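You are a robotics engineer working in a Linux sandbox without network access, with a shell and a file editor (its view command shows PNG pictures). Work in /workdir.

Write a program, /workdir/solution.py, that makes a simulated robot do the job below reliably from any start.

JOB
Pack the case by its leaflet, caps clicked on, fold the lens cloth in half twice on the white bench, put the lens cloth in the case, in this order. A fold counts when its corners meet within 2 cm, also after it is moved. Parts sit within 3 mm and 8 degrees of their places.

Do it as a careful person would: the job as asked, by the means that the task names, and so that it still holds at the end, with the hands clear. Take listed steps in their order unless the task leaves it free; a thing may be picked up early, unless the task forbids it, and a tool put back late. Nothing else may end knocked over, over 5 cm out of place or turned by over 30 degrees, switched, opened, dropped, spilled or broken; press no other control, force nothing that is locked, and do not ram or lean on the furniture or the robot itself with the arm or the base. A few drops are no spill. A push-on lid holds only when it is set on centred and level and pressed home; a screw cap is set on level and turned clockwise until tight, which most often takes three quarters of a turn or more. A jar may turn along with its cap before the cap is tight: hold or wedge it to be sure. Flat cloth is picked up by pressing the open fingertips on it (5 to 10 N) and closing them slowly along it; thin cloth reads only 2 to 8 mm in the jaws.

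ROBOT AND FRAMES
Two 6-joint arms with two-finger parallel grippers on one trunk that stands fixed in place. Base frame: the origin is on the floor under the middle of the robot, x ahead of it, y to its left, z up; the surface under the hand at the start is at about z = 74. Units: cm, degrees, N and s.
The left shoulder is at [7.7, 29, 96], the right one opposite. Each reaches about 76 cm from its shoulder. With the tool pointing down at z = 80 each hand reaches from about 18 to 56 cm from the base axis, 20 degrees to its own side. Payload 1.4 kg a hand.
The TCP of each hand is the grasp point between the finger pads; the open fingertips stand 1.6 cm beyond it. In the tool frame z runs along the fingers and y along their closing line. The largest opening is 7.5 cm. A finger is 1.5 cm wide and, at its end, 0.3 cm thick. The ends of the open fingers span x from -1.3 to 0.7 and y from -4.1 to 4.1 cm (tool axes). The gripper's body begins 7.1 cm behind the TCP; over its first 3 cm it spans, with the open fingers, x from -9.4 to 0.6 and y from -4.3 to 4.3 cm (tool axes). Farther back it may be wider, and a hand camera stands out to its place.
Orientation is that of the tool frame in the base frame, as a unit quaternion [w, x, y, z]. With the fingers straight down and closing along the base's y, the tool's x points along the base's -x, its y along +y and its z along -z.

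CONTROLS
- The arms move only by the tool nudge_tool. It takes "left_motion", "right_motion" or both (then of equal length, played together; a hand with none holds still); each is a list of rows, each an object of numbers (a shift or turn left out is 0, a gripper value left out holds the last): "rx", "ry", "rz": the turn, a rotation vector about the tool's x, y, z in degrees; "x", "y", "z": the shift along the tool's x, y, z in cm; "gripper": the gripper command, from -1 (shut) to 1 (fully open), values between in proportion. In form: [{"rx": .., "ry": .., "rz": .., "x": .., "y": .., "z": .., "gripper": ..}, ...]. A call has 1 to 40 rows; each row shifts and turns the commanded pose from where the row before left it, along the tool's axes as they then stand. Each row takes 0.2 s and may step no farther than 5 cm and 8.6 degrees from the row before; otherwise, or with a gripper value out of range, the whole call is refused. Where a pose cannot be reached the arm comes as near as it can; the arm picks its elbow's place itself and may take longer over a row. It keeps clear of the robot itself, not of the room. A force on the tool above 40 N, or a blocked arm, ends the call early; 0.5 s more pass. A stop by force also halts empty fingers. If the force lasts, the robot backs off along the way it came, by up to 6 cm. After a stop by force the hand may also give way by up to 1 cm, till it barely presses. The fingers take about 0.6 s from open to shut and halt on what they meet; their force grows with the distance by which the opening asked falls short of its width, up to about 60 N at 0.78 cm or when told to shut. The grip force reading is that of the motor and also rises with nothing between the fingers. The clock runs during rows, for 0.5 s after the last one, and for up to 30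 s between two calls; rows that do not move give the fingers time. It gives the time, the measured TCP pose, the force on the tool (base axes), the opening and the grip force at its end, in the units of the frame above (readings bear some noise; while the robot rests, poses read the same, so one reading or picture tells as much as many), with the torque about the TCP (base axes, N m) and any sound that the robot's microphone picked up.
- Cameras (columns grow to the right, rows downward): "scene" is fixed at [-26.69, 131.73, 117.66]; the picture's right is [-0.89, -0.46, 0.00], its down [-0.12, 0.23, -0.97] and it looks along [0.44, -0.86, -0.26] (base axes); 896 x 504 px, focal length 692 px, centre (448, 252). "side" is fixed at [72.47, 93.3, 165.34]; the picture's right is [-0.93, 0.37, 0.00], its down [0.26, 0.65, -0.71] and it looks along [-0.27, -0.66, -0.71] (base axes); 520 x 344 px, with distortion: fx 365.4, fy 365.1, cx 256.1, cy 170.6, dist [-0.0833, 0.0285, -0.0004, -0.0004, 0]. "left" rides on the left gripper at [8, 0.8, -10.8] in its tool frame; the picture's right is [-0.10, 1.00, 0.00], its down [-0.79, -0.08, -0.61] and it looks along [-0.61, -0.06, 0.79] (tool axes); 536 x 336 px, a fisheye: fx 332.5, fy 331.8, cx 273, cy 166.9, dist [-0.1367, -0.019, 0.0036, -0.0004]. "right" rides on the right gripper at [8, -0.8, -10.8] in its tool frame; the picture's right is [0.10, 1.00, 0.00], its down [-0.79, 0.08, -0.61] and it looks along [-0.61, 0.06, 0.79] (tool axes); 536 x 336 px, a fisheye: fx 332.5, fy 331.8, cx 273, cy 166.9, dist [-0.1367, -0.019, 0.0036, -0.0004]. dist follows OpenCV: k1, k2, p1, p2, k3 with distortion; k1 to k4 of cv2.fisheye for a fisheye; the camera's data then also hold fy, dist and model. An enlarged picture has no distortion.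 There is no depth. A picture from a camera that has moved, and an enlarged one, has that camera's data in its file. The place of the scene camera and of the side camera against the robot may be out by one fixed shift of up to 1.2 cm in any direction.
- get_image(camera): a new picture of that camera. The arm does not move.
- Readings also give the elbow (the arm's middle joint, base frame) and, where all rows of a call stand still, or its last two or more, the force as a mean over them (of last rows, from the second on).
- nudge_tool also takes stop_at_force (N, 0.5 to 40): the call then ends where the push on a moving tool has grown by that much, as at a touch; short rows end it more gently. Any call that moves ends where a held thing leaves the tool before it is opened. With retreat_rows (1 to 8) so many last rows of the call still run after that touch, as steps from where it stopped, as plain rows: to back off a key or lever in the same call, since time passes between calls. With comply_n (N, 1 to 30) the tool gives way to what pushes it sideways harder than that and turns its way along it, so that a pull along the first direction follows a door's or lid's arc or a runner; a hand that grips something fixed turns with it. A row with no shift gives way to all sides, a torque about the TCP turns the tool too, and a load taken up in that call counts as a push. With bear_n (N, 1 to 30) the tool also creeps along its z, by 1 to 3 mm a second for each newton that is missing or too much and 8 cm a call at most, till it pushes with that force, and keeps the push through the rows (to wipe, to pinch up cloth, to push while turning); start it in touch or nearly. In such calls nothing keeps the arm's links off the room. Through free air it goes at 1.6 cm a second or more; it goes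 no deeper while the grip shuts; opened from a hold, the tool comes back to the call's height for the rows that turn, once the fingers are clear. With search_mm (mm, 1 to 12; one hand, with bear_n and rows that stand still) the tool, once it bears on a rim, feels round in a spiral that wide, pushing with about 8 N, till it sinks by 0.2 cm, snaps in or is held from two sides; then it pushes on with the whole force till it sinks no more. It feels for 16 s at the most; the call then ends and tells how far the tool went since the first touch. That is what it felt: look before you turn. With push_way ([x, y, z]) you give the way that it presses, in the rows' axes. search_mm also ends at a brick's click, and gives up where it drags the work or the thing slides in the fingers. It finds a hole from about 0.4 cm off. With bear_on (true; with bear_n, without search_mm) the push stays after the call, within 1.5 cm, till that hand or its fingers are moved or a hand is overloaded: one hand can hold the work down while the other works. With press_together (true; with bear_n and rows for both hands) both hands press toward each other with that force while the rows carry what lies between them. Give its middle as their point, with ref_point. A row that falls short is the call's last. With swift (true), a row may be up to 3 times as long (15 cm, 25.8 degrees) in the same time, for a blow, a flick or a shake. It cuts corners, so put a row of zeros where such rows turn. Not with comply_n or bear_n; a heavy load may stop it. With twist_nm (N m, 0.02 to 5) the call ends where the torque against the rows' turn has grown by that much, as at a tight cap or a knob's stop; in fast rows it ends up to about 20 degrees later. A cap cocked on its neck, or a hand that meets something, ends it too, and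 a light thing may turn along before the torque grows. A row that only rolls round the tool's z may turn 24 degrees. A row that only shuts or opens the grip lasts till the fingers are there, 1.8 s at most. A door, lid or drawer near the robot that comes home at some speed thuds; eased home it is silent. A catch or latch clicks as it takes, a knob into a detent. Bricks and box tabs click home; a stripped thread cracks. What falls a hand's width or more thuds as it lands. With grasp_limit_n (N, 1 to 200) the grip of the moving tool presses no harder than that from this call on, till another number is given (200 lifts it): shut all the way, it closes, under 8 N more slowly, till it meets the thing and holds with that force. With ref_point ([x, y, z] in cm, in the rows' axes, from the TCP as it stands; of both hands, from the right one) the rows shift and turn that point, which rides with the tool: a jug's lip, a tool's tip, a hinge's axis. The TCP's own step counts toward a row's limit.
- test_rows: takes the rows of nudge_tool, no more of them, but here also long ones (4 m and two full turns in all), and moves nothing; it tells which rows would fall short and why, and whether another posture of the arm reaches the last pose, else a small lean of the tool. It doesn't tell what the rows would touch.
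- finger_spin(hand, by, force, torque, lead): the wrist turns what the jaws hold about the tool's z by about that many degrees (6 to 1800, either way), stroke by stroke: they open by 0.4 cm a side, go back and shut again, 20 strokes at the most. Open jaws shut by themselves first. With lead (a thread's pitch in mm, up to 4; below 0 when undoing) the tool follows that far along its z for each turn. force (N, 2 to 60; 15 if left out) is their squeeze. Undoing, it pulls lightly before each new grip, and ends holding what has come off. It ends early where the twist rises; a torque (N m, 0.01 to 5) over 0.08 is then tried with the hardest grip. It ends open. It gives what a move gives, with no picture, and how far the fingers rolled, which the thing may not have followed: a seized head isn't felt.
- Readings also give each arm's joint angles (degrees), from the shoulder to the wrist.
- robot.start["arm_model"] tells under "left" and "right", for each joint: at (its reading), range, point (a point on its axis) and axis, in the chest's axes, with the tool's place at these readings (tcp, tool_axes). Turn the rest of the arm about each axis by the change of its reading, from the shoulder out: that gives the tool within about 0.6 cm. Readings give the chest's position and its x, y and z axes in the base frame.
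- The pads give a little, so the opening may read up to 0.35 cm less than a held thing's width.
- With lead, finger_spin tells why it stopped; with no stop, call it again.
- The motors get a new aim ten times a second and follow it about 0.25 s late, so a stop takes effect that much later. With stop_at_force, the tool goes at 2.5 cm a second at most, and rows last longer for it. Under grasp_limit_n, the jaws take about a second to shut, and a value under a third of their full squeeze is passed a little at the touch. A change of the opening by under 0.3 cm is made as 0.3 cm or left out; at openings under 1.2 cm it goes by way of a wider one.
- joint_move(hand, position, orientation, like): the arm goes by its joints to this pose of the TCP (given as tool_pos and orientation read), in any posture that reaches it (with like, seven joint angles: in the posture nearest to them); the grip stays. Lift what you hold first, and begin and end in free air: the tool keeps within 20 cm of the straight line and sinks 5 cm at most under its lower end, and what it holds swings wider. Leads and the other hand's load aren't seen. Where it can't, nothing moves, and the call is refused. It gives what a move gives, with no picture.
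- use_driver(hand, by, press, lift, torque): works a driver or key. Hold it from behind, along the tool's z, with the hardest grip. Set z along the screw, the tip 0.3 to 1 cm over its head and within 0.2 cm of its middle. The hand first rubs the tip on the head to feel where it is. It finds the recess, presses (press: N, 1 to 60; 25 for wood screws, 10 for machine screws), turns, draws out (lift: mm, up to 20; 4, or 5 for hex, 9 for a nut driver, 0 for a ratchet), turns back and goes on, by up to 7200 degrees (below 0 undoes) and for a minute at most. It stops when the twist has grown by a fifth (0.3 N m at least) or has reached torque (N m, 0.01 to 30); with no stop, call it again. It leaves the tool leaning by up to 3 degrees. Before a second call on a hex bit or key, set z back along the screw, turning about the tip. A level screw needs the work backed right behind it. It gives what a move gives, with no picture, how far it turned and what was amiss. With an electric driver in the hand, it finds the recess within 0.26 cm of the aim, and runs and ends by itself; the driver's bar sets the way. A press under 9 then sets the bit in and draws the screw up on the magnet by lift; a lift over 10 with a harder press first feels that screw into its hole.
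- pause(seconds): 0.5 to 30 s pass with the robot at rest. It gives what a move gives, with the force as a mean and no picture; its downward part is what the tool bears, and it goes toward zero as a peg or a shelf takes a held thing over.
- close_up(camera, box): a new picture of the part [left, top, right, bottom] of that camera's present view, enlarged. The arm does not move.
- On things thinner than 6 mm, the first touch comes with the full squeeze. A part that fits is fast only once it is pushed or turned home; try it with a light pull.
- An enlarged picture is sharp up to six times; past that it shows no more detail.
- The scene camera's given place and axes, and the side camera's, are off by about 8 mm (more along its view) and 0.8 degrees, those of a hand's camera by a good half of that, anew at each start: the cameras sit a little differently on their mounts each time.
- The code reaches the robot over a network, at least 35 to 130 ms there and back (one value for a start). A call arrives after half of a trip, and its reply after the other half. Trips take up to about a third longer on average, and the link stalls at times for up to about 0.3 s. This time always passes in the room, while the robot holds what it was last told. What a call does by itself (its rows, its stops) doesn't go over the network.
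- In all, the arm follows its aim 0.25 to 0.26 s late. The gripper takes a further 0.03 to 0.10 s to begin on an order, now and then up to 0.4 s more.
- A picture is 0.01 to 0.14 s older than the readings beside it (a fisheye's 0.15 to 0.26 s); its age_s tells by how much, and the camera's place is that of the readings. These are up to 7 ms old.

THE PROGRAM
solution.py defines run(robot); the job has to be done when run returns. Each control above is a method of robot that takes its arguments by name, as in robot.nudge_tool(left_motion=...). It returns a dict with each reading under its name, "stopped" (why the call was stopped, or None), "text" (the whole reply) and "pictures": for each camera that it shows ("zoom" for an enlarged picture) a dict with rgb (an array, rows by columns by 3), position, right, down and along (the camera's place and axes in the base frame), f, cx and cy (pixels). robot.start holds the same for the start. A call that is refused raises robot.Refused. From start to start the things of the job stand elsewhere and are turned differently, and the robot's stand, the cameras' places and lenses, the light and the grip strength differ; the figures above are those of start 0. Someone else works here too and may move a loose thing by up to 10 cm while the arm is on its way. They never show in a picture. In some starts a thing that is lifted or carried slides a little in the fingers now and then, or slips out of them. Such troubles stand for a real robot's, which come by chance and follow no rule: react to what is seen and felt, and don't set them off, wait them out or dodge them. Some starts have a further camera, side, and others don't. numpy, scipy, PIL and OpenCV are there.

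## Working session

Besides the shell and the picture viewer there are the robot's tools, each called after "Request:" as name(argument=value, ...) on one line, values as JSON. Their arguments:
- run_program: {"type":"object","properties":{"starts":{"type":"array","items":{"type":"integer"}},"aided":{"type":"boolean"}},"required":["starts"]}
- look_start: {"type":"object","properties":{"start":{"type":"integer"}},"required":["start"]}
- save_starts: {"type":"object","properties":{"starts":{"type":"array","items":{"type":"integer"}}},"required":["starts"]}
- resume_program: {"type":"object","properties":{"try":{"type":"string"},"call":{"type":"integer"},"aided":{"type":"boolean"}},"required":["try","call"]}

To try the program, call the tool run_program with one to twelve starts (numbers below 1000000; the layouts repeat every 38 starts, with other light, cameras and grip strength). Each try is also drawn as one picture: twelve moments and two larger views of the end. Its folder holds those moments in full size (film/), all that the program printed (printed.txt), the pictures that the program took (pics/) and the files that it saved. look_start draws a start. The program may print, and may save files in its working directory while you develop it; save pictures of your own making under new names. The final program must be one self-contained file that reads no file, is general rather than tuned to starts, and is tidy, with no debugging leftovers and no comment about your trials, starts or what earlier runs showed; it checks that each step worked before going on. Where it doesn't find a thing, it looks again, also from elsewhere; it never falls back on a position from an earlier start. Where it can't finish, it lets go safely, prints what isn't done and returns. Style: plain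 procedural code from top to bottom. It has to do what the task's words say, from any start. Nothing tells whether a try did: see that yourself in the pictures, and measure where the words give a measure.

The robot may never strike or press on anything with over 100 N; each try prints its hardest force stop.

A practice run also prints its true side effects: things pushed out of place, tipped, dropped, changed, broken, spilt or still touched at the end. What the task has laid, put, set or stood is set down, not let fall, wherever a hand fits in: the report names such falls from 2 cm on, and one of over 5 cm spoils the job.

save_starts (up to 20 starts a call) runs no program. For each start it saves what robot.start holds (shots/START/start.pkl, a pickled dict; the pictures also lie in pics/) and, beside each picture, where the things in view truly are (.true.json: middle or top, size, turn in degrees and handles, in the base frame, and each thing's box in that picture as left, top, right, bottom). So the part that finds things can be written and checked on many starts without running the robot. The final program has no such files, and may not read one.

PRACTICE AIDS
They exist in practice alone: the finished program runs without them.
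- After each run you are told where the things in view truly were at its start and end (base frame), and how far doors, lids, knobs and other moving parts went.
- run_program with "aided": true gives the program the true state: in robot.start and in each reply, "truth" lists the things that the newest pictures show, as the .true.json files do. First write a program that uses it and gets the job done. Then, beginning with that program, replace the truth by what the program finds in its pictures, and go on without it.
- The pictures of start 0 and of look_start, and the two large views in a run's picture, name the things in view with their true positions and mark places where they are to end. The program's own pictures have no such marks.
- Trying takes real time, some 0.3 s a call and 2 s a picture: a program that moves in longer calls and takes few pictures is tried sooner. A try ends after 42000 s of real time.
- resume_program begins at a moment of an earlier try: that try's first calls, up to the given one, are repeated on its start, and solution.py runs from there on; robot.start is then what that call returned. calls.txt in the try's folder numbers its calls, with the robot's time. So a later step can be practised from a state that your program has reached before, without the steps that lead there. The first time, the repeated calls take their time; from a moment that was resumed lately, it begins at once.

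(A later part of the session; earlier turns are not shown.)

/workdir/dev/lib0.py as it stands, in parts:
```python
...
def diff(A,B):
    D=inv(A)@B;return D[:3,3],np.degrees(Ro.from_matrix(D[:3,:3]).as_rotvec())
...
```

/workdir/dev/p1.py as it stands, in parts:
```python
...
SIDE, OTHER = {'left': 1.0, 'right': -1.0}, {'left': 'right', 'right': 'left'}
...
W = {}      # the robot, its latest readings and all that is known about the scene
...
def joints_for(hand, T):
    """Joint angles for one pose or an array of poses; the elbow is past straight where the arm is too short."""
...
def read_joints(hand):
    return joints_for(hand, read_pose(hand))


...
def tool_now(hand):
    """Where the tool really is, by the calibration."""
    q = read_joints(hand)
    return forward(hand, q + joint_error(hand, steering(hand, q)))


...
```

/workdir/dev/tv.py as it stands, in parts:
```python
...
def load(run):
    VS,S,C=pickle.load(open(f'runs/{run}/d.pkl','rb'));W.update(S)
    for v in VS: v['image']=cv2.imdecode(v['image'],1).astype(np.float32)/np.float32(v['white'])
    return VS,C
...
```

Request:
run_program(starts=[38,40,48,49,64], aided=true)

```text
start 38: the program ran to its end; ended at 611 s after 392 calls; force stops 0; side effects: none; picture: runs/080_start38/film.png
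truly, at the start (base frame, cm): polish tin middle [50.0, -36.8, 75.6], turned -76.0 degrees; eye loupe middle [42.6, -5.4, 75.8], turned 135.0 degrees; lens brush middle [50.4, 5.6, 77.8], turned 85.0 degrees; dust blower middle [42.1, -26.5, 78.6], turned -91.0 degrees; swab tube middle [42.6, -18.0, 77.5], turned 134.0 degrees; lens cleaner middle [36.1, -23.1, 78.1], turned 18.0 degrees; cleaner cap middle [33.7, 13.6, 75.3], turned 55.0 degrees; swab cap middle [43.3, 4.5, 74.7], turned -6.0 degrees; polish cap middle [34.0, -12.3, 74.6], turned -91.0 degrees; lens cloth middle [58.3, 26.6, 74.0], its own corners [[41.6, 38.7, 74.1], [46.1, 10.9, 74.1], [74.1, 14.9, 74.1], [69.6, 42.7, 74.1]], 100% lying open; white bench top [64.0, 3.5, 74.0], turned -90.0 degrees; case top [58.0, -20.9, 74.5], turned -90.0 degrees; blue case middle [58.0, -14.5, 75.2], turned -90.0 degrees
truly, at the end (base frame, cm): polish tin middle [49.1, -3.4, 76.1], turned -5.0 degrees; eye loupe middle [49.7, -9.5, 76.3], turned 146.0 degrees; lens brush middle [50.4, 5.6, 77.8], turned 85.0 degrees; dust blower middle [42.1, -26.5, 78.6], turned -91.0 degrees; swab tube middle [42.6, -18.0, 77.5], turned 134.0 degrees; lens cleaner middle [36.1, -23.1, 78.1], turned 18.0 degrees; cleaner cap middle [33.7, 13.6, 75.3], turned 55.0 degrees; swab cap middle [43.3, 4.5, 74.7], turned -6.0 degrees; polish cap middle [34.0, -12.3, 74.6], turned -91.0 degrees; lens cloth middle [58.3, 26.6, 74.0], its own corners [[41.6, 38.7, 74.1], [46.1, 10.9, 74.1], [74.1, 14.9, 74.1], [69.6, 42.7, 74.1]], 100% lying open; white bench top [64.0, 3.5, 74.0], turned -90.0 degrees; case top [56.9, -21.8, 74.5], turned -85.0 degrees; blue case middle [56.4, -15.4, 75.2], turned -85.0 degrees
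FAILED    raise Trouble('the %s is not to be found' % name)
<run_path>.Trouble: the tin is not to be found

{'direct': ['3/6', '0/0'], 'short': ['5/6', '0/0'], 'fwd': ['4/6', '0/0'], 'back': ['3/6', '0/0'], 'side': ['2/6', '0/0'], 'search': ['0/2', '0/0']}
PACK [('blower', [-15.2, -16.2], -0.5, 0), ('brush', [-4.1, 8.8], -0.5, 0), ('cleaner', [-27.1, -12.3], -0.5, 0), ('swab tube', [-20.2, -14.0], -0.4, 0), ('tin cap', [-15.8, -7.6], -2.9, 0), ('swab cap', [-17.5, 8.4], -6.5, 0), ('cleaner cap', [-26.3, 24.5], -6.7, 0)]

start 40: the program ran to its end; ended at 2066 s after 1529 calls; force stops 0; side effects: none; picture: runs/080_start40/film.png
truly, at the start (base frame, cm): polish tin middle [32.6, -22.6, 75.6], turned 166.0 degrees; eye loupe middle [41.4, -40.7, 75.8], turned 97.0 degrees; lens brush middle [21.5, -10.8, 77.8], turned -116.0 degrees; dust blower middle [25.6, -33.8, 78.6], turned 62.0 degrees; swab tube middle [23.6, 0.8, 77.5], turned -37.0 degrees; lens cleaner middle [33.2, -13.3, 78.1], turned -110.0 degrees; cleaner cap middle [32.9, 4.2, 75.3], turned -62.0 degrees; swab cap middle [28.1, -8.2, 74.7], turned 176.0 degrees; polish cap middle [24.5, -19.0, 74.6], turned 15.0 degrees; lens cloth middle [42.8, 28.2, 74.0], its own corners [[23.9, 36.8, 74.1], [33.8, 10.5, 74.1], [60.5, 19.9, 74.1], [50.7, 46.2, 74.1]], 100% lying open; white bench top [54.0, 3.5, 74.0], turned -90.0 degrees; case top [48.0, -20.9, 74.5], turned -90.0 degrees; blue case middle [48.0, -14.5, 75.2], turned -90.0 degrees
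truly, at the end (base frame, cm): polish tin middle [40.5, -1.7, 76.1], turned -162.0 degrees; eye loupe middle [40.8, -7.9, 76.3], turned 159.0 degrees; lens brush middle [45.8, -1.7, 78.7], turned 2.0 degrees; dust blower middle [47.0, -7.6, 79.1], turned 55.0 degrees; swab tube middle [52.9, -1.2, 77.9], turned -110.0 degrees; lens cleaner middle [53.1, -7.4, 78.6], turned -114.0 degrees; cleaner cap middle [53.1, -7.4, 82.0], turned -94.0 degrees; swab cap middle [44.6, 6.0, 74.7], turned -29.0 degrees; polish cap middle [40.5, -1.7, 77.5], turned 58.0 degrees; lens cloth middle [44.1, 28.8, 74.0], its own corners [[24.6, 35.2, 74.1], [37.4, 10.4, 74.1], [62.5, 22.3, 74.1], [50.2, 47.5, 74.1]], 100% lying open; white bench top [54.0, 3.5, 74.0], turned -90.0 degrees; case top [47.5, -20.4, 74.5], turned -87.0 degrees; blue case middle [47.3, -14.0, 75.2], turned -87.0 degrees; leaflet middle [74.6, -13.3, 87.3], turned -86.0 degrees; lamp hood middle [42.5, 83.0, 76.8], turned -90.0 degrees
{'direct': ['14/18', '0/7'], 'short': ['12/18', '1/7'], 'fwd': ['14/18', '4/7'], 'back': ['14/18', '3/7'], 'side': ['16/18', '2/6'], 'search': ['3/6', '0/0']}
PACK [('brush', [-0.9, -0.2], 0.4, 17), ('swab cap', [-7.8, 7.5], -6.5, 0)]

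start 48: the program ran to its end; ended at 713 s after 519 calls; force stops 1, the hardest at 40 N; side effects: ck blower is still touched; picture: runs/080_start48/film.png
truly, at the start (base frame, cm): polish tin middle [55.2, -37.2, 75.6], turned -91.0 degrees; eye loupe middle [40.8, -20.8, 75.8], turned 139.0 degrees; lens brush middle [49.8, 3.7, 77.8], turned -177.0 degrees; dust blower middle [47.3, -28.2, 78.6], turned -171.0 degrees; swab tube middle [41.3, -34.6, 77.5], turned 176.0 degrees; lens cleaner middle [48.4, -9.7, 78.1], turned 58.0 degrees; cleaner cap middle [38.2, 10.6, 75.3], turned -22.0 degrees; swab cap middle [43.0, -0.1, 74.7], turned 6.0 degrees; polish cap middle [41.1, -10.1, 74.6], turned 26.0 degrees; lens cloth middle [61.3, 31.5, 74.0], its own corners [[45.8, 45.1, 74.1], [47.6, 17.1, 74.1], [75.9, 18.3, 74.4], [74.2, 46.4, 74.1]], 100% lying open; white bench top [69.0, 8.5, 74.0], turned -90.0 degrees; case top [63.0, -15.9, 74.5], turned -90.0 degrees
truly, at the end (base frame, cm): polish tin middle [56.9, 3.4, 76.1], turned -97.0 degrees; eye loupe middle [56.6, -2.7, 76.3], turned 155.0 degrees; lens brush middle [47.3, 6.8, 75.1], turned -140.0 degrees; dust blower middle [56.4, -30.5, 76.1], turned 149.0 degrees; swab tube middle [43.8, -40.7, 75.3], turned 73.0 degrees; lens cleaner middle [48.4, -9.7, 78.1], turned 58.0 degrees; cleaner cap middle [38.2, 10.6, 75.3], turned -22.0 degrees; swab cap middle [43.0, -0.1, 74.7], turned 6.0 degrees; polish cap middle [41.1, -10.1, 74.6], turned 26.0 degrees; lens cloth middle [61.3, 31.5, 74.0], its own corners [[45.8, 45.1, 74.1], [47.6, 17.1, 74.1], [75.9, 18.3, 74.4], [74.2, 46.4, 74.1]], 100% lying open; white bench top [69.0, 8.5, 74.0], turned -90.0 degrees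; case top [62.0, -15.9, 74.5], turned -93.0 degrees; blue case middle [62.4, -9.5, 75.2], turned -93.0 degrees
FAILED  hand met something on its way' % hand)
<run_path>.Trouble: the right hand met something on its way

{'direct': ['2/8', '0/0'], 'short': ['2/8', '0/0'], 'fwd': ['5/8', '0/0'], 'back': ['3/7', '0/0'], 'side': ['4/7', '0/0'], 'search': ['0/3', '0/0']}
PACK [('blower', [-4.9, -27.7], -3.0, 94), ('brush', [-15.9, 2.9], -3.2, 89), ('cleaner', [-20.2, -7.3], -0.5, 0), ('swab tube', [-23.1, -44.7], -2.6, 90), ('tin cap', [-15.0, -14.3], -2.9, 0), ('swab cap', [-26.1, -4.2], -6.5, 0), ('cleaner cap', [-31.4, 12.4], -6.7, 0)]

start 49: the program ran to its end; ended at 2030 s after 1475 calls; force stops 0; side effects: none; picture: runs/080_start49/film.png
truly, at the start (base frame, cm): polish tin middle [38.0, -22.0, 75.6], turned -149.0 degrees; eye loupe middle [39.4, -46.9, 75.8], turned -65.0 degrees; lens brush middle [28.4, -19.5, 77.8], turned 173.0 degrees; dust blower middle [30.0, -39.6, 78.6], turned -156.0 degrees; swab tube middle [38.0, -32.6, 77.5], turned -173.0 degrees; lens cleaner middle [34.2, -14.1, 78.1], turned 105.0 degrees; cleaner cap middle [33.0, -5.1, 75.3], turned 153.0 degrees; swab cap middle [38.8, -6.2, 74.7], turned -56.0 degrees; polish cap middle [29.2, -28.3, 74.6], turned 79.0 degrees; lens cloth middle [51.2, 20.3, 74.0], its own corners [[39.4, 37.3, 74.1], [34.4, 9.7, 74.1], [62.2, 4.1, 74.1], [67.3, 31.7, 74.1]], 100% lying open; white bench top [59.0, -6.5, 74.0], turned -90.0 degrees; case top [53.0, -30.9, 74.5], turned -90.0 degrees; blue case middle [53.0, -24.5, 75.2], turned -90.0 degrees
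truly, at the end (base frame, cm): polish tin middle [47.1, -11.8, 76.1], turned -118.0 degrees; eye loupe middle [47.0, -17.9, 76.3], turned -14.0 degrees; lens brush middle [53.2, -11.8, 78.3], turned 144.0 degrees; dust blower middle [53.1, -18.0, 79.1], turned -96.0 degrees; swab tube middle [59.4, -11.8, 77.9], turned -160.0 degrees; lens cleaner middle [59.4, -18.0, 78.6], turned 88.0 degrees; cleaner cap middle [53.4, -2.0, 75.3], turned 89.0 degrees; swab cap middle [59.4, -11.8, 81.2], turned -56.0 degrees; polish cap middle [47.1, -11.8, 77.5], turned 47.0 degrees; lens cloth middle [51.2, 20.3, 74.0], its own corners [[39.4, 37.3, 74.1], [34.4, 9.7, 74.1], [62.2, 4.1, 74.1], [67.3, 31.7, 74.1]], 100% lying open; white bench top [59.0, -6.5, 74.0], turned -90.0 degrees; case top [53.1, -30.8, 74.5], turned -90.0 degrees; blue case middle [53.2, -24.4, 75.2], turned -90.0 degrees; leaflet middle [78.4, -24.5, 87.3], turned -92.0 degrees; lamp hood middle [47.5, 73.0, 76.8], turned -90.0 degrees; spot lens middle [37.5, 76.5, 74.5], turned -90.0 degrees
{'direct': ['11/18', '2/6'], 'short': ['13/18', '3/6'], 'fwd': ['11/18', '2/6'], 'back': ['16/18', '2/6'], 'side': ['12/18', '3/6'], 'search': ['2/6', '0/0']}
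PACK [('cleaner cap', [-6.0, 16.0], -6.7, 0)]

start 64: the program ran to its end; ended at 1506 s after 1050 calls; force stops 0; side effects: none; picture: runs/080_start64/film.png
truly, at the start (base frame, cm): polish tin middle [24.5, -43.8, 75.6], turned -166.0 degrees; eye loupe middle [31.7, -46.7, 75.8], turned -68.0 degrees; lens brush middle [36.9, -8.7, 77.8], turned 71.0 degrees; dust blower middle [27.4, -25.4, 78.6], turned -96.0 degrees; swab tube middle [21.1, -27.7, 77.5], turned 174.0 degrees; lens cleaner middle [30.7, -11.7, 78.1], turned -71.0 degrees; cleaner cap middle [26.6, -4.8, 75.3], turned -125.0 degrees; swab cap middle [34.0, -21.5, 74.7], turned 68.0 degrees; polish cap middle [30.3, -33.4, 74.6], turned 87.0 degrees; lens cloth middle [45.2, 15.0, 74.0], its own corners [[28.1, 26.5, 74.1], [33.5, -1.1, 74.1], [61.4, 3.9, 74.1], [56.0, 31.5, 74.1]], 100% lying open; white bench top [54.0, -11.5, 74.0], turned -90.0 degrees; case top [48.0, -35.9, 74.5], turned -90.0 degrees; blue case middle [48.0, -29.5, 75.2], turned -90.0 degrees; leaflet middle [72.5, -25.2, 87.3], turned -81.0 degrees
truly, at the end (base frame, cm): polish tin middle [42.0, -16.9, 76.1], turned -73.0 degrees; eye loupe middle [41.9, -23.0, 76.3], turned -37.0 degrees; lens brush middle [48.1, -16.9, 78.3], turned 53.0 degrees; dust blower middle [50.6, -9.2, 76.4], turned -159.0 degrees; swab tube middle [54.3, -16.8, 77.9], turned -36.0 degrees; lens cleaner middle [54.4, -23.0, 78.6], turned -113.0 degrees; cleaner cap middle [26.6, -4.8, 75.3], turned -125.0 degrees; swab cap middle [34.0, -21.5, 74.7], turned 68.0 degrees; polish cap middle [42.1, -15.7, 77.7], turned 167.0 degrees; lens cloth middle [45.2, 15.0, 74.0], its own corners [[28.1, 26.5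, 74.1], [33.5, -1.1, 74.1], [61.4, 3.9, 74.1], [56.0, 31.5, 74.1]], 100% lying open; white bench top [54.0, -11.5, 74.0], turned -90.0 degrees; case top [48.1, -35.8, 74.5], turned -90.0 degrees; blue case middle [48.1, -29.4, 75.2], turned -90.0 degrees; lamp hood middle [42.5, 68.0, 76.8], turned -90.0 degrees; spot lens middle [32.5, 71.5, 74.5], turned -90.0 degrees; leaflet middle [72.5, -25.2, 87.3], turned -81.0 degrees
FAILED 1) for guess in guesses]:
                           ~~~~~~~^^^
IndexError: list index out of range

{'direct': ['14/17', '1/4'], 'short': ['12/17', '1/3'], 'fwd': ['15/16', '2/3'], 'back': ['14/16', '3/3'], 'side': ['15/16', '2/3'], 'search': ['2/6', '0/0']}
PACK [('blower', [2.5, 13.8], -2.7, 86), ('tin cap', [0.2, 1.1], 0.2, 26), ('swab cap', [-20.3, -4.7], -6.5, 0), ('cleaner cap', [-27.7, 18.2], -6.7, 0)]
```

```bash
cd /workdir/runs; grep -v -e '^  fit' -e '   !' 080_start38/log.txt | ../dev/sq 110 | head -70; echo; grep -v -e '^  fit' -e '   !' 080_start49/log.txt | ../dev/sq 110 | head -50
```

```text
34 57.2 PLAN loupe right pitch 20.0 z 3.8 [30. 20.] [40. 20.] 
 held c49 v22 n3 .74 .96 .93 [-.16 .35 3.22] [. 1.] err [-.03 -.03 -.17] tilt 1 grip [-. .2 -.4]
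 held c56 v26 n3 .87 [-.01 .01 2.07] [-1. .] err [.06 .12 -.12] tilt 1 grip [-. .1 -.6]
 T 61 direct [.14 .01] no 1.4 1 [.3 .18 1.21] case [. . .]
 T 68 short [.14 .01] OK .0 1 [.08 .16 -.1] case [. . .]
 T 72 fwd [.14 .01] OK .0 1 [.11 .08 -.02] case [. . .]
 T 76 back [.14 .01] OK .1 1 [.03 .17 -.07] case [. . .]
 T 80 side [.14 .01] no 1.4 3 [.89 .32 1.24] case [. . .]
 T 86 search [.14 .01] no 1.4 4 [1.36 .87 1.36] case [. . .]
 held c92 v30 n3 .91 [1.51 -.15 1.97] [. -4.] err [-.05 .07 -.02] tilt 3 grip [-.1 .2 .8]
 T 95 direct [.03 .09] no 1.4 1 [.44 .17 1.29] case [. . .]
 T 100 short [.03 .09] OK .0 0 [-.04 -.01 -.03] case [. . .]
 T 104 fwd [.03 .09] OK .0 1 [. -.02 .05] case [. . .]
 T 108 back [.03 .09] OK .0 0 [-.14 .08 -.03] case [. . .]
 T 113 side [.03 .09] no 1.4 1 [.37 .01 1.3] case [. . .]
 held c119 v34 n3 .87 [-.12 -.16 1.8] [-. -.] err [-.01 -. -.08] tilt 1 grip [-.1 .2 .3]
 T 122 direct [.04 .15] OK .0 0 [-.14 .03 -.11] case [. . .]
 T 130 short [.04 .15] OK .0 0 [-.18 .07 -.08] case [. . .]
 T 136 fwd [.04 .15] OK .0 1 [-.06 -. -.03] case [. . .]
 T 145 back [.04 .15] OK .0 0 [-.18 .1 -.1] case [. . .]
 T 150 side [.04 .15] OK .0 1 [-.04 .02 -.12] case [. . .]
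 held c156 v38 n3 .88 [-.26 .11 2.21] [-. 1.] err [-.07 .04 -.08] tilt 1 grip [-. .3 .3]
 seat v42 loupe .9 [-.01 .08 -.01 -.19 -.29] err [-.03 .08 -.1] 0
167 257.9 PLAN tin right pitch 28.0 z 3.3 [-10. 28.] [50. 28.] 
 held c184 v50 n3 .84 .89 .93 [.31 .16 3.54] [-. .] err [-.04 .04 -.04] tilt 1 grip [.2 -.2 .3]
 held c192 v54 n3 .93 [.01 .26 1.97] [-. -1.] err [-.03 -.05 -.11] tilt 0 grip [.2 -.1 1.2]
 T 194 direct [-.12 .09] OK .0 0 [-.11 -.04 -.02] case [. . .]
 T 197 short [-.12 .09] OK .0 1 [-.38 -.21 -.06] case [. . .]
 T 202 fwd [-.12 .09] OK .0 0 [-.25 -.17 -.01] case [. . .]
 T 210 back [-.12 .09] no 1.4 4 [.34 .42 1.25] case [. . .]
 T 217 side [-.12 .09] no 1.4 6 [.78 .43 1.25] case [. . .]
 T 228 search [-.12 .09] no .7 20 [-.7 -.48 .5] case [. . .]
 held c234 v58 n3 .87 [-.82 .09 2.1] [1. -5.] err [-.39 -.52 -.09] tilt 20 grip [-. .1 9.2]
 T 244 direct [.01 .13] no 1.3 15 [-.12 -.04 1.09] case [. . .]
 T 247 short [.01 .13] no 1.3 15 [-.09 .03 1.15] case [. . .]
 T 252 fwd [.01 .13] no .3 7 [-.49 -.54 .23] case [. . .]
 T 260 back [.01 .13] no 1.1 9 [-.29 -.15 1.] case [. . .]
 T 264 side [.01 .13] no 1.4 11 [.46 .08 1.22] case [. . .]
 held c270 v62 n3 .88 [.99 -.14 2.04] [-1. -10.] err [-.08 -.11 .04] tilt 10 grip [.1 . 18.4]
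 T 283 direct [.13 .09] OK .0 0 [-.22 .12 .07] case [. . .]
 MOVED 285 loupe [51.8 -8. 76.3] [50.9 -8.7 76.3] 0 follow glide
 MOVED 285 case [58. -14.5 75.2] [57.3 -14.9 75.2] 0 follow glide
 slid
 held c289 v66 n3 .92 [-.29 . .16] [1. 1.] err [.32 .06 .08] tilt 1 grip [.2 .1 19.8]
 T 298 short [.13 .09] OK .3 8 [.04 -.04 .05] case [. . .]
 T 310 fwd [.13 .09] no .1 2 [1.68 .86 2.26] case [-.1 . .]
 slid
 held c314 v68 n2 .82 [-3.09 1.09 -1.81] [-. 5.] err [-2.15 -1.16 -2.] tilt 2 grip [. .1 20.4]
 T 319 back [.13 .09] no 1.6 6 [-.02 -.06 1.02] case [. . .]
 slid
 held c325 v72 n3 .85 [.44 -.52 1.56] [. -1.] err [.54 .17 -.02] tilt 2 grip [.1 . 20.6]
 T 328 side [.13 .09] OK .0 1 [.46 .09 .75] case [. . .]
 slid
 held c334 v76 n3 .95 [-.22 -.09 .13] [-1. -.] err [.48 .17 .05] tilt 1 grip [.3 .2 21.9]
 held c338 v80 n3 .92 [-.94 .2 .47] [-1. -.] err [-.19 -.2 .39] tilt 1 grip [.3 .3 22.]
 MOVED 348 loupe [50.4 -8.9 76.3] [49.8 -9.5 76.3] 0 follow slip_in
 MOVED 348 case [56.9 -15. 75.2] [56.5 -15.4 75.2] 0 follow slip_in
 review loupe .46 89
 seat v82 loupe .5 .48 .48 .47 .48 .5 .52 .56 .54 .58 .47 .64 .51 .52 [-.29 .28 .59 -44.26 3.62] err [.32 2.22
 review tin .43 341
 seat v82 tin .42 .6 .55 .54 .48 .54 .49 .51 .59 .54 .33 .57 .46 .46 [-.2 .06 1.34 4.5 3.68] err [.98 .52 1.25
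353 478.6 PLAN tin right pitch 28.0 z 3.3 [80. 32.] [90. 28.] 
Traceback (most recent call last):
 File "solution.py", line 2120, in run
 if not seated(name): move_part(name) if name in W['scene'] else find_again(name)
 ~~~~~~~~~~^^^^^^
 File "solution.py", line 1145, in find_again
 raise Trouble('the %s is not to be found' % name)
<run_path>.Trouble: the tin is not to be found


34 66.0 PLAN loupe right pitch 20.0 z 3.8 [-10. 20.] [39. 20.] 
 held c50 v22 n3 .94 .97 .89 [-.64 .04 2.76] [1. 1.] err [.11 .13 -.03] tilt 1 grip [-.1 .1 .1]
 held c57 v26 n3 .87 [.05 .04 2.17] [. -.] err [.11 .15 -.11] tilt 0 grip [-.1 .1 .4]
 T 62 direct [.06 .14] OK .0 1 [-.02 .08 .06] case [. . .]
 T 67 short [.06 .14] OK .0 1 [-.11 .12 .08] case [. . .]
 T 72 fwd [.06 .14] OK .0 1 [-.03 -.02 .09] case [. . .]
 T 78 back [.06 .14] no 1.4 3 [1.19 .62 1.33] case [. . .]
 T 82 side [.06 .14] OK .0 1 [.02 -.07 .08] case [. . .]
 T 88 search [.06 .14] no 1.5 5 [.8 .71 1.56] case [. . .]
 held c94 v30 n3 .85 [1.09 .21 2.19] [-2. -5.] err [.05 .1 -.01] tilt 5 grip [-.1 .1 1.1]
 T 104 direct [.02 -.15] OK .0 0 [.04 -.11 -.01] case [. . .]
 T 110 short [.02 -.15] OK .0 0 [-.09 -.12 -.07] case [. . .]
 T 116 fwd [.02 -.15] OK .0 0 [-.1 -.07 -.04] case [. . .]
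 T 121 back [.02 -.15] OK .0 1 [-.1 .06 -.05] case [. . .]
 T 125 side [.02 -.15] no 1.4 2 [.81 -.24 1.22] case [. . .]
 held c131 v34 n3 .88 [.41 -.62 2.26] [-1. -1.] err [.06 .08 -.02] tilt 2 grip [-.1 .1 1.6]
 T 138 direct [.01 .01] no 1.4 0 [.16 .14 1.18] case [. . .]
 T 145 short [.01 .01] no 1.4 1 [.37 .1 1.23] case [. . .]
 T 151 fwd [.01 .01] OK .0 1 [.04 -.09 -.02] case [. . .]
 T 156 back [.01 .01] OK .0 1 [-.05 .07 -.06] case [. . .]
 T 161 side [.01 .01] no 1.4 2 [.48 -.04 1.2] case [. . .]
 held c167 v38 n3 .9 [.5 -.34 2.33] [-1. -1.] err [.05 .13 -.05] tilt 2 grip [-.1 .2 2.2]
 seat v42 loupe .87 [-.01 .06 . -.11 -.49] err [.07 .05 -.08] 0
176 290.1 PLAN tin right pitch 20.0 z 3.3 [20. 20.] [49. 20.] 
 held c191 v50 n3 .89 .94 .88 [.2 -.17 3.13] [-. .] err [.15 .14 -.05] tilt 0 grip [. -. -.1]
 held c196 v54 n3 .93 [.13 .03 2.09] [1. -1.] err [.15 .09 -.09] tilt 1 grip [. .1 .9]
 T 204 direct [-.06 -.16] no 1.4 0 [.33 -.09 1.32] case [. . .]
 T 210 short [-.06 -.16] OK .0 0 [.07 -.05 .06] case [. . .]
 T 214 fwd [-.06 -.16] OK .0 0 [.01 -. .03] case [. . .]
 T 220 back [-.06 -.16] OK .0 1 [-.06 .08 .04] case [. . .]
 T 226 side [-.06 -.16] no 1.4 2 [1.03 .07 1.29] case [. . .]
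 T 232 search [-.06 -.16] OK .0 0 [.04 .03 .1] case [. . .]
 held c238 v58 n3 .94 [-.01 -.03 1.99] [1. -.] err [.11 .04 .01] tilt 0 grip [. .2 1.6]
 T 241 direct [-.01 -.19] no 1.4 0 [.21 -.02 1.16] case [. . .]
 T 248 short [-.01 -.19] OK .1 0 [-.05 .01 -.] case [. . .]
 T 254 fwd [-.01 -.19] OK .0 1 [.02 -.05 -.05] case [. . .]
 T 259 back [-.01 -.19] OK .0 1 [-.07 .05 -.1] case [. . .]
 T 264 side [-.01 -.19] OK .0 1 [-.06 -.02 -.11] case [. . .]
 held c270 v62 n2 .94 [-.41 .2 2.22] [-. .] err [.17 .01 .04] tilt 1 grip [-. .2 1.9]
 T 276 direct [-.02 -.] OK .0 0 [-.05 . -.02] case [. . .]
 T 282 short [-.02 -.] OK .0 0 [-.02 .02 .04] case [. . .]
 T 287 fwd [-.02 -.] OK .0 1 [-.04 -.02 .04] case [. . .]
 T 293 back [-.02 -.] OK .0 1 [-.11 .08 .] case [. . .]
 T 298 side [-.02 -.] OK .0 1 [-.07 .01 -.] case [. . .]
 held c304 v66 n3 .94 [-.11 .06 2.24] [-1. -.] err [.16 .06 -.04] tilt 1 grip [. .2 2.2]
 seat v70 tin .88 [. .03 .03 -.8 -.04] err [.19 .04 -.05] 0
313 473.8 PLAN blower right pitch 20.0 z 4.8 [-40. 20.] [19. 20.] 
 held c331 v78 n3 .94 .98 .8 [-.01 .17 3.23] [. -.] err [.12 .05 -.05] tilt 1 grip [-.1 -.1 .7]
 held c339 v82 n3 .74 [-.1 .19 1.42] [. .] err [.08 .04 -.06] tilt 1 grip [-.3 -.7 .2]
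 T 342 direct [.24 .11] no 1.4 1 [.4 .36 1.26] case [. . .]
```

```bash
cd /workdir/runs; for s in 40 48 49 64; do echo == $s; grep -e PLAN -e 'fwd.* no ' -e TROUBLE 080_start$s/log.txt | sed 's/case.*//' | ../dev/sq 80 | awk '/PLAN/{p=$4" "$5" "$6" "$7" "$8;next}{print p, $0}'; done
```

```text
== 40
blower right pitch 10.0 z  T 373 fwd [.04 -.06] no 1.0 17 [-.15 -.23 .98] 
blower right pitch 10.0 z  T 442 fwd [-.09 -.13] no 1.3 3 [-.2 -.24 1.19] 
blower right pitch 10.0 z  T 494 fwd [.03 -.02] no 1.4 2 [-.54 -.33 1.18] 
cleaner right pitch 20.0 z  T 758 fwd [-.03 .15] no 1.4 3 [.84 .66 1.35] 
swab cap left pitch 35.0  T 1187 fwd [-.06 -.04] no -4.0 29 [-5.94 3.77 -4.24] 
swab cap left pitch 35.0  TROUBLE <run_path>.Trouble: the swab cap is not seen in the fingers
cleaner cap right pitch 28.0  T 1280 fwd [.16 .07] no .3 5 [.64 .29 .12] 
cleaner cap right pitch 28.0  TROUBLE <run_path>.Trouble: no
cleaner cap right pitch 28.0  T 1462 fwd [.08 -.09] no 1.9 5 [1.06 .47 1.68] 
== 48
tin right pitch 35.0 z  T 288 fwd [.04 .12] no 1.1 20 [-.55 -.05 .65] 
tin right pitch 35.0 z  T 327 fwd [.07 .03] no 1.5 5 [1.48 .73 1.37] 
blower right pitch 46.0 z  T 510 fwd [-.07 .13] no 3.1 8 [.33 .04 2.53] 
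blower right pitch 46.0 z  TROUBLE <run_path>.Trouble: the blower is not seen in the fingers
== 49
brush right pitch 20.0 z  T 490 fwd [-.05 .08] no 1.4 3 [.5 .59 1.29] 
brush right pitch 20.0 z  T 550 fwd [.14 -.03] no 1.4 3 [.62 .6 1.2] 
brush right pitch 20.0 z  T 587 fwd [-.01 .07] no 1.4 1 [.29 .47 1.22] 
cleaner right pitch 28.0 z  T 734 fwd [.22 .07] no 1.4 4 [1.34 .51 1.38] 
swab tube right pitch 28.0  T 850 fwd [-.07 .08] no 1.5 3 [.94 .73 1.28] 
swab tube right pitch 28.0  T 904 fwd [.01 .09] no 1.5 3 [1.04 .71 1.33] 
swab tube right pitch 28.0  T 944 fwd [-. .01] no 1.5 4 [1.39 .64 1.28] 
tin cap right pitch 20.0  T 1026 fwd [-.06 .12] no .7 3 [.19 .24 .58] 
swab cap right pitch 28.0  T 1193 fwd [.13 .16] no .9 6 [.9 .62 .74] 
cleaner cap right pitch 28.0  T 1284 fwd [.09 -.04] no .1 42 [.77 .48 -.21] 
cleaner cap right pitch 28.0  T 1340 fwd [.09 .11] no 1.4 31 [1.36 .44 1.22] 
cleaner cap right pitch 28.0  TROUBLE <run_path>.Trouble: no
== 64
blower right pitch .0 z  TROUBLE <run_path>.Trouble: the blower is not seen in the fingers
brush right pitch 10.0 z  T 535 fwd [-.12 -.06] no 1.4 2 [-.44 -.29 1.23] 
tin cap right pitch 20.0  T 892 fwd [.07 .17] no .8 3 [.53 .28 .6] 
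tin cap right pitch 10.0  TROUBLE <run_path>.Trouble: the tin cap slipped from the fingers
```

```bash
cd /workdir/runs; grep -v -e '^  fit' 080_start48/log.txt | ../dev/sq 120 | tail -52
```

```text
 review loupe .35 115
 seat v90 loupe .7 .8 [-.03 .52 -.03 -.77 -.21] err [-.16 .42 -.12] 0
 seat v90 tin .72 [.02 -.02 -.09 -.53 .47] err [-.13 -.14 -.17] 0
399 555.1 PLAN blower right pitch 46.0 z 4.7 [20. 46.] [49. 46.] 
 held c413 v98 n3 .95 .88 .71 [-.49 -.34 3.72] [-1. 1.] err [.06 .13 -.06] tilt 0 grip [. .1 -.7]
 held c423 v102 n3 .54 .62 .48 .59 [-.46 -.13 1.95] [-2. 4.] err [.11 .02 -.15] tilt 2 grip [-.1 .3 -5.8]
 T 430 direct [-.11 -.] no 1.4 6 [.54 .3 1.05] case [. . .]
 T 438 short [-.11 -.] no 1.3 3 [.21 .09 1.] case [. . .]
 T 444 fwd [-.11 -.] OK .1 3 [.22 -.23 -.01] case [. . .]
 T 448 back [-.11 -.] OK .2 3 [.25 -.22 -.04] case [. . .]
 T 455 side [-.11 -.] OK .1 2 [.11 -.24 -.05] case [. . .]
 ! 462 stopped in row 10 (right hand): it sank and bears again, or is held from two sides; the commanded pose is now the
 T 463 search [-.11 -.] no .9 11 [.9 .44 .63] case [. . .]
 held c469 v106 n3 .29 .31 .31 .65 [-.38 -. 2.27] [-3. 15.] err [-.22 .21 -.08] tilt 11 grip [.3 .2 -30.]
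 T 482 direct [-.07 .13] no 3.4 7 [1.48 -.93 2.83] case [. . .]
 T 498 short [-.07 .13] no 3.2 6 [.64 -.6 2.56] case [-.3 . .]
 T 510 fwd [-.07 .13] no 3.1 8 [.33 .04 2.53] case [-.5 -.1 .]
 slid
 TROUBLE <run_path>.Trouble: the blower is not seen in the fingers
 ! 515 stopped in row 40 (right hand): the force on the tool passed its limit at 40 N (the readings are from after the s
 MOVED 515 swab tube [41.3 -34.6 77.5] [43.8 -40.7 75.3] 90 follow travel
Traceback (most recent call last):
 File "solution.py", line 1333, in move_part
 insert(hand, name, end)
 ~~~~~~^^^^^^^^^^^^^^^^^
 File "solution.py", line 2104, in insert
 if abs(TRUE[name][0][2]-SEAT[name]+miss_of(hand,goal,W['grip'])[2])>.5 or norm(TRUE['case'][0]-c0)>.3: log(' slid');goa
 ~~~~~~~~^^^^^^^^^^^^^^^^^
 File "solution.py", line 1196, in see_held
 raise Trouble('the %s is not seen in the fingers' % name)
<run_path>.Trouble: the blower is not seen in the fingers

During handling of the above exception, another exception occurred:

Traceback (most recent call last):
 File "solution.py", line 2120, in run
 if not seated(name): move_part(name) if name in W['scene'] else find_again(name)
 ~~~~~~~~~^^^^^^
 File "solution.py", line 1343, in move_part
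 set_down(hand, name, end)
 ~~~~~~~~^^^^^^^^^^^^^^^^^
 File "solution.py", line 1273, in set_down
 carry(hand, name, shift(z=2) @ place)
 ~~~~~^^^^^^^^^^^^^^^^^^^^^^^^^^^^^^^^
 File "solution.py", line 1207, in carry
 travel(hand, goal @ inv(W['grip']), load=(name, apply(W['grip'], part_points(name))))
 ~~~~~~^^^^^^^^^^^^^^^^^^^^^^^^^^^^^^^^^^^^^^^^^^^^^^^^^^^^^^^^^^^^^^^^^^^^^^^^^^^^^^^
 File "solution.py", line 701, in travel
 raise Trouble('the %s hand met something on its way' % hand)
<run_path>.Trouble: the right hand met something on its way

PACK [('blower', [-4.9, -27.7], -3.0, 94), ('brush', [-15.9, 2.9], -3.2, 89), ('cleaner', [-20.2, -7.3], -.5, 0), ('swab
```

```bash
cd /workdir/runs; grep -v -e '^  fit' 079_start44/log.txt | grep -A9 'PLAN swab cap' | ../dev/sq 140 | head -24; grep -v -e '^  fit' 079_start48/log.txt | grep -A8 'PLAN swab cap' | ../dev/sq 140 | head -9
```

```text
682 646.3 PLAN swab cap right pitch 50.0 z 1.9 [40. 50.] [19. 50.] 
 down .98 [-.07 -.13 .03] 4.8
 up 1.0 [-.07 .11 .02] 2.73
 held c701 v323 n2 .98 [.09 .44 3.32] [-. -1.] err [.43 .14 -.24] tilt 1 grip [-. -. -.1]
 held c723 v325 n2 .61 .48 .43 .41 [.67 -.15 1.13] [. -17.] err [.92 .51 -.37] tilt 10 grip [-.3 -.2 17.5]
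 TROUBLE <run_path>.Trouble: the swab cap has slid in the fingers
 held c728 v329 n3 .83 [-.49 -.11 2.2] [1. 2.] err [.46 .33 -.43] tilt 2 grip [-.3 .1 15.6]
735 707.2 PLAN swab cap right pitch 50.0 z 1.9 [30. 50.] [19. 50.] 
 down .98 [.03 -.12 .11] 4.84
 up 1.0 [-.12 .09 -.02] 2.69
 held c753 v339 n2 .99 [.22 .24 3.54] [-. -1.] err [.34 .05 -.25] tilt 1 grip [-. -. -.7]
 held c768 v341 n2 .94 [-.16 -.13 1.44] [1. -1.] err [.32 .24 -.1] tilt 1 grip [-.1 .1 -.2]
 held c777 v343 n2 .93 [-.18 .1 1.41] [1. -2.] err [.4 .09 -.02] tilt 1 grip [-.1 .1 .3]
 held c787 v345 n2 1.0 [.01 -.02 1.6] [-. -2.] err [.33 .16 -.] tilt 2 grip [-.1 . .3]
 held c790 v347 n2 1.0 [.43 .03 .77] [. -1.] err [.4 .19 -.2] tilt 0 grip [-.1 .1 .3]
 IN -.77
 held c793 v349 n2 .78 [.33 -.06 3.09] [-. 1.] err [.25 .2 .2] tilt 1 grip [.2 .3 -1.9]
--
912 888.9 PLAN swab cap right pitch 50.0 z 1.9 [20. 50.] [19. 50.] 
 MOVED 913 tin [42.3 -8.7 77.5] [42.9 -8.7 77.1] 42 follow travel
 MOVED 913 tin cap [41.3 -9. 78.3] [42.3 -9.4 78.2] 42 follow travel
 MOVED 918 tin [42.9 -8.9 77.2] [43.1 -8.6 77.1] 39 follow glide
 MOVED 918 tin cap [42.2 -9.6 78.2] [42.4 -9.2 78.2] 39 follow glide
934 950.5 PLAN swab cap left pitch 58.0 z 1.7 [-11. -35.] [-31. 58.] 
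1640 1394.3 PLAN swab cap left pitch 50.0 z 1.9 [-40. 50.] [-21. 50.] 
 down .92 [-.13 -.01 .02] 4.78
 up .99 [-.19 .01 .04] 2.69
 held c1657 v845 n2 .78 [.11 -.06 3.16] [. -1.] err [.48 .28 -.52] tilt 1 grip [-.2 -.1 .6]
 held c1673 v849 n3 .67 .51 .43 .42 [.03 -.62 1.48] [3. -5.] err [-.12 -.31 -.62] tilt 0 grip [-.3 .3 5.3]
 held c1685 v853 n3 .72 .46 .59 .4 [-.35 -.08 .56] [2. -3.] err [-.08 -.19 -.52] tilt 3 grip [-.3 .3 5.2]
 held c1701 v857 n3 .67 .55 .62 .45 [-.21 .17 .88] [-2. -4.] err [.14 .03 -.61] tilt 5 grip [-.3 .3 7.5]
 held c1713 v861 n3 .67 .55 .53 .41 [.81 -.07 .41] [-2. -42.] err [.62 -.24 -1.18] tilt 4 grip [-1.2 .6 44.4]
 ! 1714 None heard: snap
```

```bash
cd /workdir/dev; cat > t81.py <<'E'
from tv import *
run,hand,a,b=sys.argv[1],sys.argv[2],int(sys.argv[3]),int(sys.argv[4]);_,S,C=pickle.load(open(f'runs/{run}/d.pkl','rb'));W.update(S)
for i in range(a,b):
    c=C[i]
    if not c or 'command' not in c: continue
    W['reply']=c;q=read_joints(hand);qc=joints_for(hand,c['command'][hand])
    print(i,c['by'][:13],'q',q.round(1),'lead',(qc-q).round(1),'sag',c['sag'][hand].round(1)[1:4],'p',tool_now(hand)[:3,3],*([c['true'][sys.argv[5]][0]] if sys.argv[5] in c['true'] else []))
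E
python3 t81.py 079_start44 right 694 724 'swab cap' | ./sq 170
```

```text
694 set_fingers p q [31.9 31.7 142.6 -44.7 83.1 -7.7] lead [-.2 -.1 .2 -.1 -.3 -.1] sag [-.1 .3 -.2] p [38.42 -8.25 75.82] [39.7 -7.5 74.7]
695 follow glide q [31.8 26.3 142.9 -39.5 83. -7.8] lead [.2 -.9 . .2 .2 .2] sag [-.1 .3 -.2] p [38.39 -8.33 77.86] [39.6 -7.6 76.7]
698 follow travel q [25.4 76.3 22.3 30.2 94. 1.3] lead [-.4 .1 1.6 -.8 -.1 .3] sag [-.1 .3 -.2] p [68.06 -2.09 85.6] [69. -1.2 84.6]
701 settle hover q [25.5 76.5 22.4 30.9 95.3 1.7] lead [-. -.3 .2 -.2 .6 .4] sag [-.1 .3 -.2] p [67.84 -2.41 85.13] [68.8 -1.7 83.9]
702 settle hover q [25.7 77.4 19.4 31.7 96.4 2.3] lead [-.1 -1.4 2.2 -1.1 .1 .2] sag [-.5 .2 -.3] p [68.34 -2.24 85.93] [69.3 -1.8 84.7]
703 settle hover q [25.4 76. 22.9 31.1 95.5 2.3] lead [-.2 .4 -2.6 1.3 -.3 -.] sag [-1. .8 -.7] p [67.76 -2.6 85.23] [68.7 -1.8 84.]
704 settle hover q [25.4 76.7 19.6 31.5 95.4 1.7] lead [-. -1. 3. -2. .1 -.2] sag [-.3 -.3 .] p [68.49 -2.23 86.66] [69.4 -1.6 85.7]
705 follow glide q [25.2 77.2 25. 27.1 93.6 1.5] lead [-.4 -.1 -. .1 -.3 -.2] sag [-.8 .8 -.7] p [67.97 -2.22 83.47] [69. -1.4 82.3]
706 settle hover q [25.2 77. 24.7 28. 94.9 2.2] lead [-. -.6 -.2 -.2 .5 .4] sag [-.8 .8 -.7] p [67.95 -2.57 83.62] [69. -1.8 82.5]
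707 settle hover q [25.4 77.6 22.3 28.4 94.9 2.1] lead [-.2 -1. 2.2 -1.1 -. .1] sag [-.5 .6 -.7] p [68.41 -2.13 84.56] [69.4 -1.6 83.4]
708 settle hover q [25.4 77.3 24.3 28.3 95.8 2.7] lead [-.1 -.7 .2 .1 .4 .5] sag [-.9 1.2 -1.] p [67.95 -2.58 83.51] [69. -2. 82.3]
709 settle hover q [25.4 76.8 26.1 26.8 95.8 3.1] lead [-.1 -.1 -1.9 .8 . .4] sag [-.6 .8 -.8] p [67.9 -2.54 83.25] [69.1 -1.9 82.1]
710 settle hover q [25.4 76.7 24.2 27.9 95.8 2.6] lead [-.1 -.1 .1 -.2 .1 -.1] sag [-.2 -.1 -.2] p [68.19 -2.46 84.34] [69.4 -1.9 83.3]
711 settle hover q [25.3 77.1 24.4 27.2 95.8 2.9] lead [-. -.6 1. -.5 -. .4] sag [-.2 .1 -.3] p [68.31 -2.49 83.96] [69.4 -1.8 82.8]
712 settle hover q [25.2 77.3 23.5 28.5 95.7 3.3] lead [-. -.7 1.2 -.7 .2 .5] sag [-.5 .2 -.2] p [68.2 -2.56 84.1] [69.3 -1.9 82.9]
713 settle hover q [25.3 77. 24.3 27.7 96. 4.] lead [-.2 .6 -.3 .3 -. .5] sag [-.9 .6 -.5] p [68.19 -2.52 83.96] [69.3 -1.8 83.]
714 settle hover q [25.2 76.6 27.7 24.4 95.8 4.4] lead [-. 1.6 -3.1 3.1 .1 .3] sag [-.1 .3 -.1] p [68.24 -2.56 82.94] [69.3 -1.7 81.8]
715 settle hover q [25.1 77. 26.1 27. 95.1 2.7] lead [-. .3 -1.4 1.2 -.3 -.2] sag [.6 -.8 1.] p [67.88 -2.78 82.97] [69. -1.9 81.9]
716 settle hover q [25.2 77.6 22.9 28.7 95. 2.4] lead [-.2 -.3 1.1 -.8 -.7 -.4] sag [.3 -.9 .9] p [68.26 -2.48 84.09] [69.3 -1.7 83.1]
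717 settle hover q [25.2 78. 23.8 28.5 95.1 2.7] lead [-.1 .7 -1.1 .4 -.1 .4] sag [-.2 -.2 .3] p [67.94 -2.65 82.98] [68.9 -1.9 81.9]
718 settle hover q [25.1 78. 22.5 28.8 94.9 3.1] lead [-.1 -.2 -.3 .2 .2 .4] sag [-.2 -.6 .5] p [68.28 -2.45 83.86] [69.2 -1.7 82.7]
719 settle hover q [25.2 77.9 22.4 29.3 95.1 3.] lead [-.2 -.1 -.3 .7 .1 .1] sag [-.2 -.4 .2] p [68.18 -2.49 83.91] [69.1 -1.7 82.8]
720 settle hover q [25.2 80. 18.7 31.2 95.1 3.1] lead [-.1 -1.1 3.2 -1.7 . -.] sag [-.2 -.4 .2] p [68.3 -2.44 83.46] [69.1 -1.7 82.5]
723 follow travel q [34. 35.3 109.1 2.4 91.8 1.1] lead [-.5 .9 -.5 .3 -.5 -.5] sag [-.7 .8 -.5] p [43.61 -5.29 78.35] [44.4 -4.7 77.3]
```

```bash
cd /workdir/dev; cat > t82.py <<'E'
from tv import *
for run in('079_start44','079_start48','079_start64'):
  _,S,C=pickle.load(open(f'runs/{run}/d.pkl','rb'));W.update(S)
  for hand in SIDE:
    R=[];still=[]
    for i,c in enumerate(C):
        if not c: continue
        W['reply']=c;q=read_joints(hand);j=np.delete(c[hand+'_joint angles'],2);R.append(np.r_[q,j-q,c[hand+'_tool_pos'],c[hand+'_orientation']])
    R=np.array(R)
    for lo,hi in((10,30),(30,45),(45,180)):
        k=(R[:,2]>lo)&(R[:,2]<hi)
        if k.sum()>5: print(run,hand,lo,k.sum(),R[k,6:12].mean(0),R[k,6:12].std(0))
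    d=np.diff(R,axis=0);k=abs(d[:,12:15]).max(1)<.05
    print('  still',k.sum(),d[k,:6].std(0).round(3)/1.41,(d[k,:6]+d[k,6:12]).std(0)/1.41,100*d[k,12:].std(0)/1.41)
print(C[50]['right_orientation'],C[50]['right_tool_pos'],C[50]['right_joint angles']) if C[50] else print(C[5]['right_orientation'],C[5]['right_tool_pos'],C[5]['right_joint angles'])
E
python3 t82.py | ./sq 170
```

```text
079_start44 left 45 563 [-.01 .03 .03 .02 .02 .02] [.03 .05 .05 .05 .05 .05]
 still 539 [.01 .01 .01 .01 . .01] [.01 . . . . .02] [.23 .18 .2 .01 . . .01]
079_start44 right 10 109 [-. -.07 .14 -.06 -. .] [.03 .49 1.04 .56 .06 .05]
079_start44 right 30 131 [. -.01 .03 -.02 -. -.] [.04 .12 .27 .19 .07 .06]
079_start44 right 45 326 [-. . -. . -. -.01] [.04 .06 .11 .11 .06 .05]
 still 72 [.03 .14 .28 .26 .09 .19] [.03 .13 .25 .24 .08 .19] [1.26 1.53 1.6 .09 .15 .07 .08]
079_start48 left 10 59 [-. -.11 .26 -.12 -. .] [.04 .57 1.22 .64 .06 .05]
079_start48 left 30 28 [-. .02 -.03 .02 .02 -.01] [.03 .1 .19 .14 .07 .04]
079_start48 left 45 781 [-. -. .02 -.01 -.05 .03] [.04 .05 .08 .1 .06 .07]
 still 612 [.01 .04 .09 .06 .01 .04] [.01 .01 .02 .02 .01 .03] [.36 .4 .33 .01 .03 .01 .02]
079_start48 right 10 26 [. -.15 .32 -.18 -.02 -.] [.04 .46 .98 .54 .08 .05]
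079_start48 right 30 126 [. -. .02 -.01 -.01 .] [.03 .09 .19 .15 .06 .05]
079_start48 right 45 716 [-.01 . -.02 .01 -.01 -.] [.04 .05 .11 .1 .06 .05]
 still 342 [.02 .03 .06 .06 .05 .15] [.02 .01 .02 .04 .05 .15] [.73 .84 .93 .03 .11 .06 .04]
079_start64 left 45 391 [-.06 .08 -.06 .02 -. -.11] [.02 .06 .03 .05 .02 .05]
 still 381 [.01 .01 .01 .01 .01 .04] [.01 .01 .01 .01 . .] [.33 .33 .11 . .02 .02 .01]
079_start64 right 45 392 [-. -. . -. -.01 -.01] [.04 .05 .08 .08 .06 .06]
 still 68 [.05 .04 .06 .08 .07 .39] [.06 .03 .04 .06 .07 .38] [1.55 1.7 1.74 .04 .36 .09 .07]
[.115, -.143, .983, .019] [30.86, -38.03, 88.44] [-17.6, -.6, .0, 126.5, 43.1, 82.2, -33.4]
```

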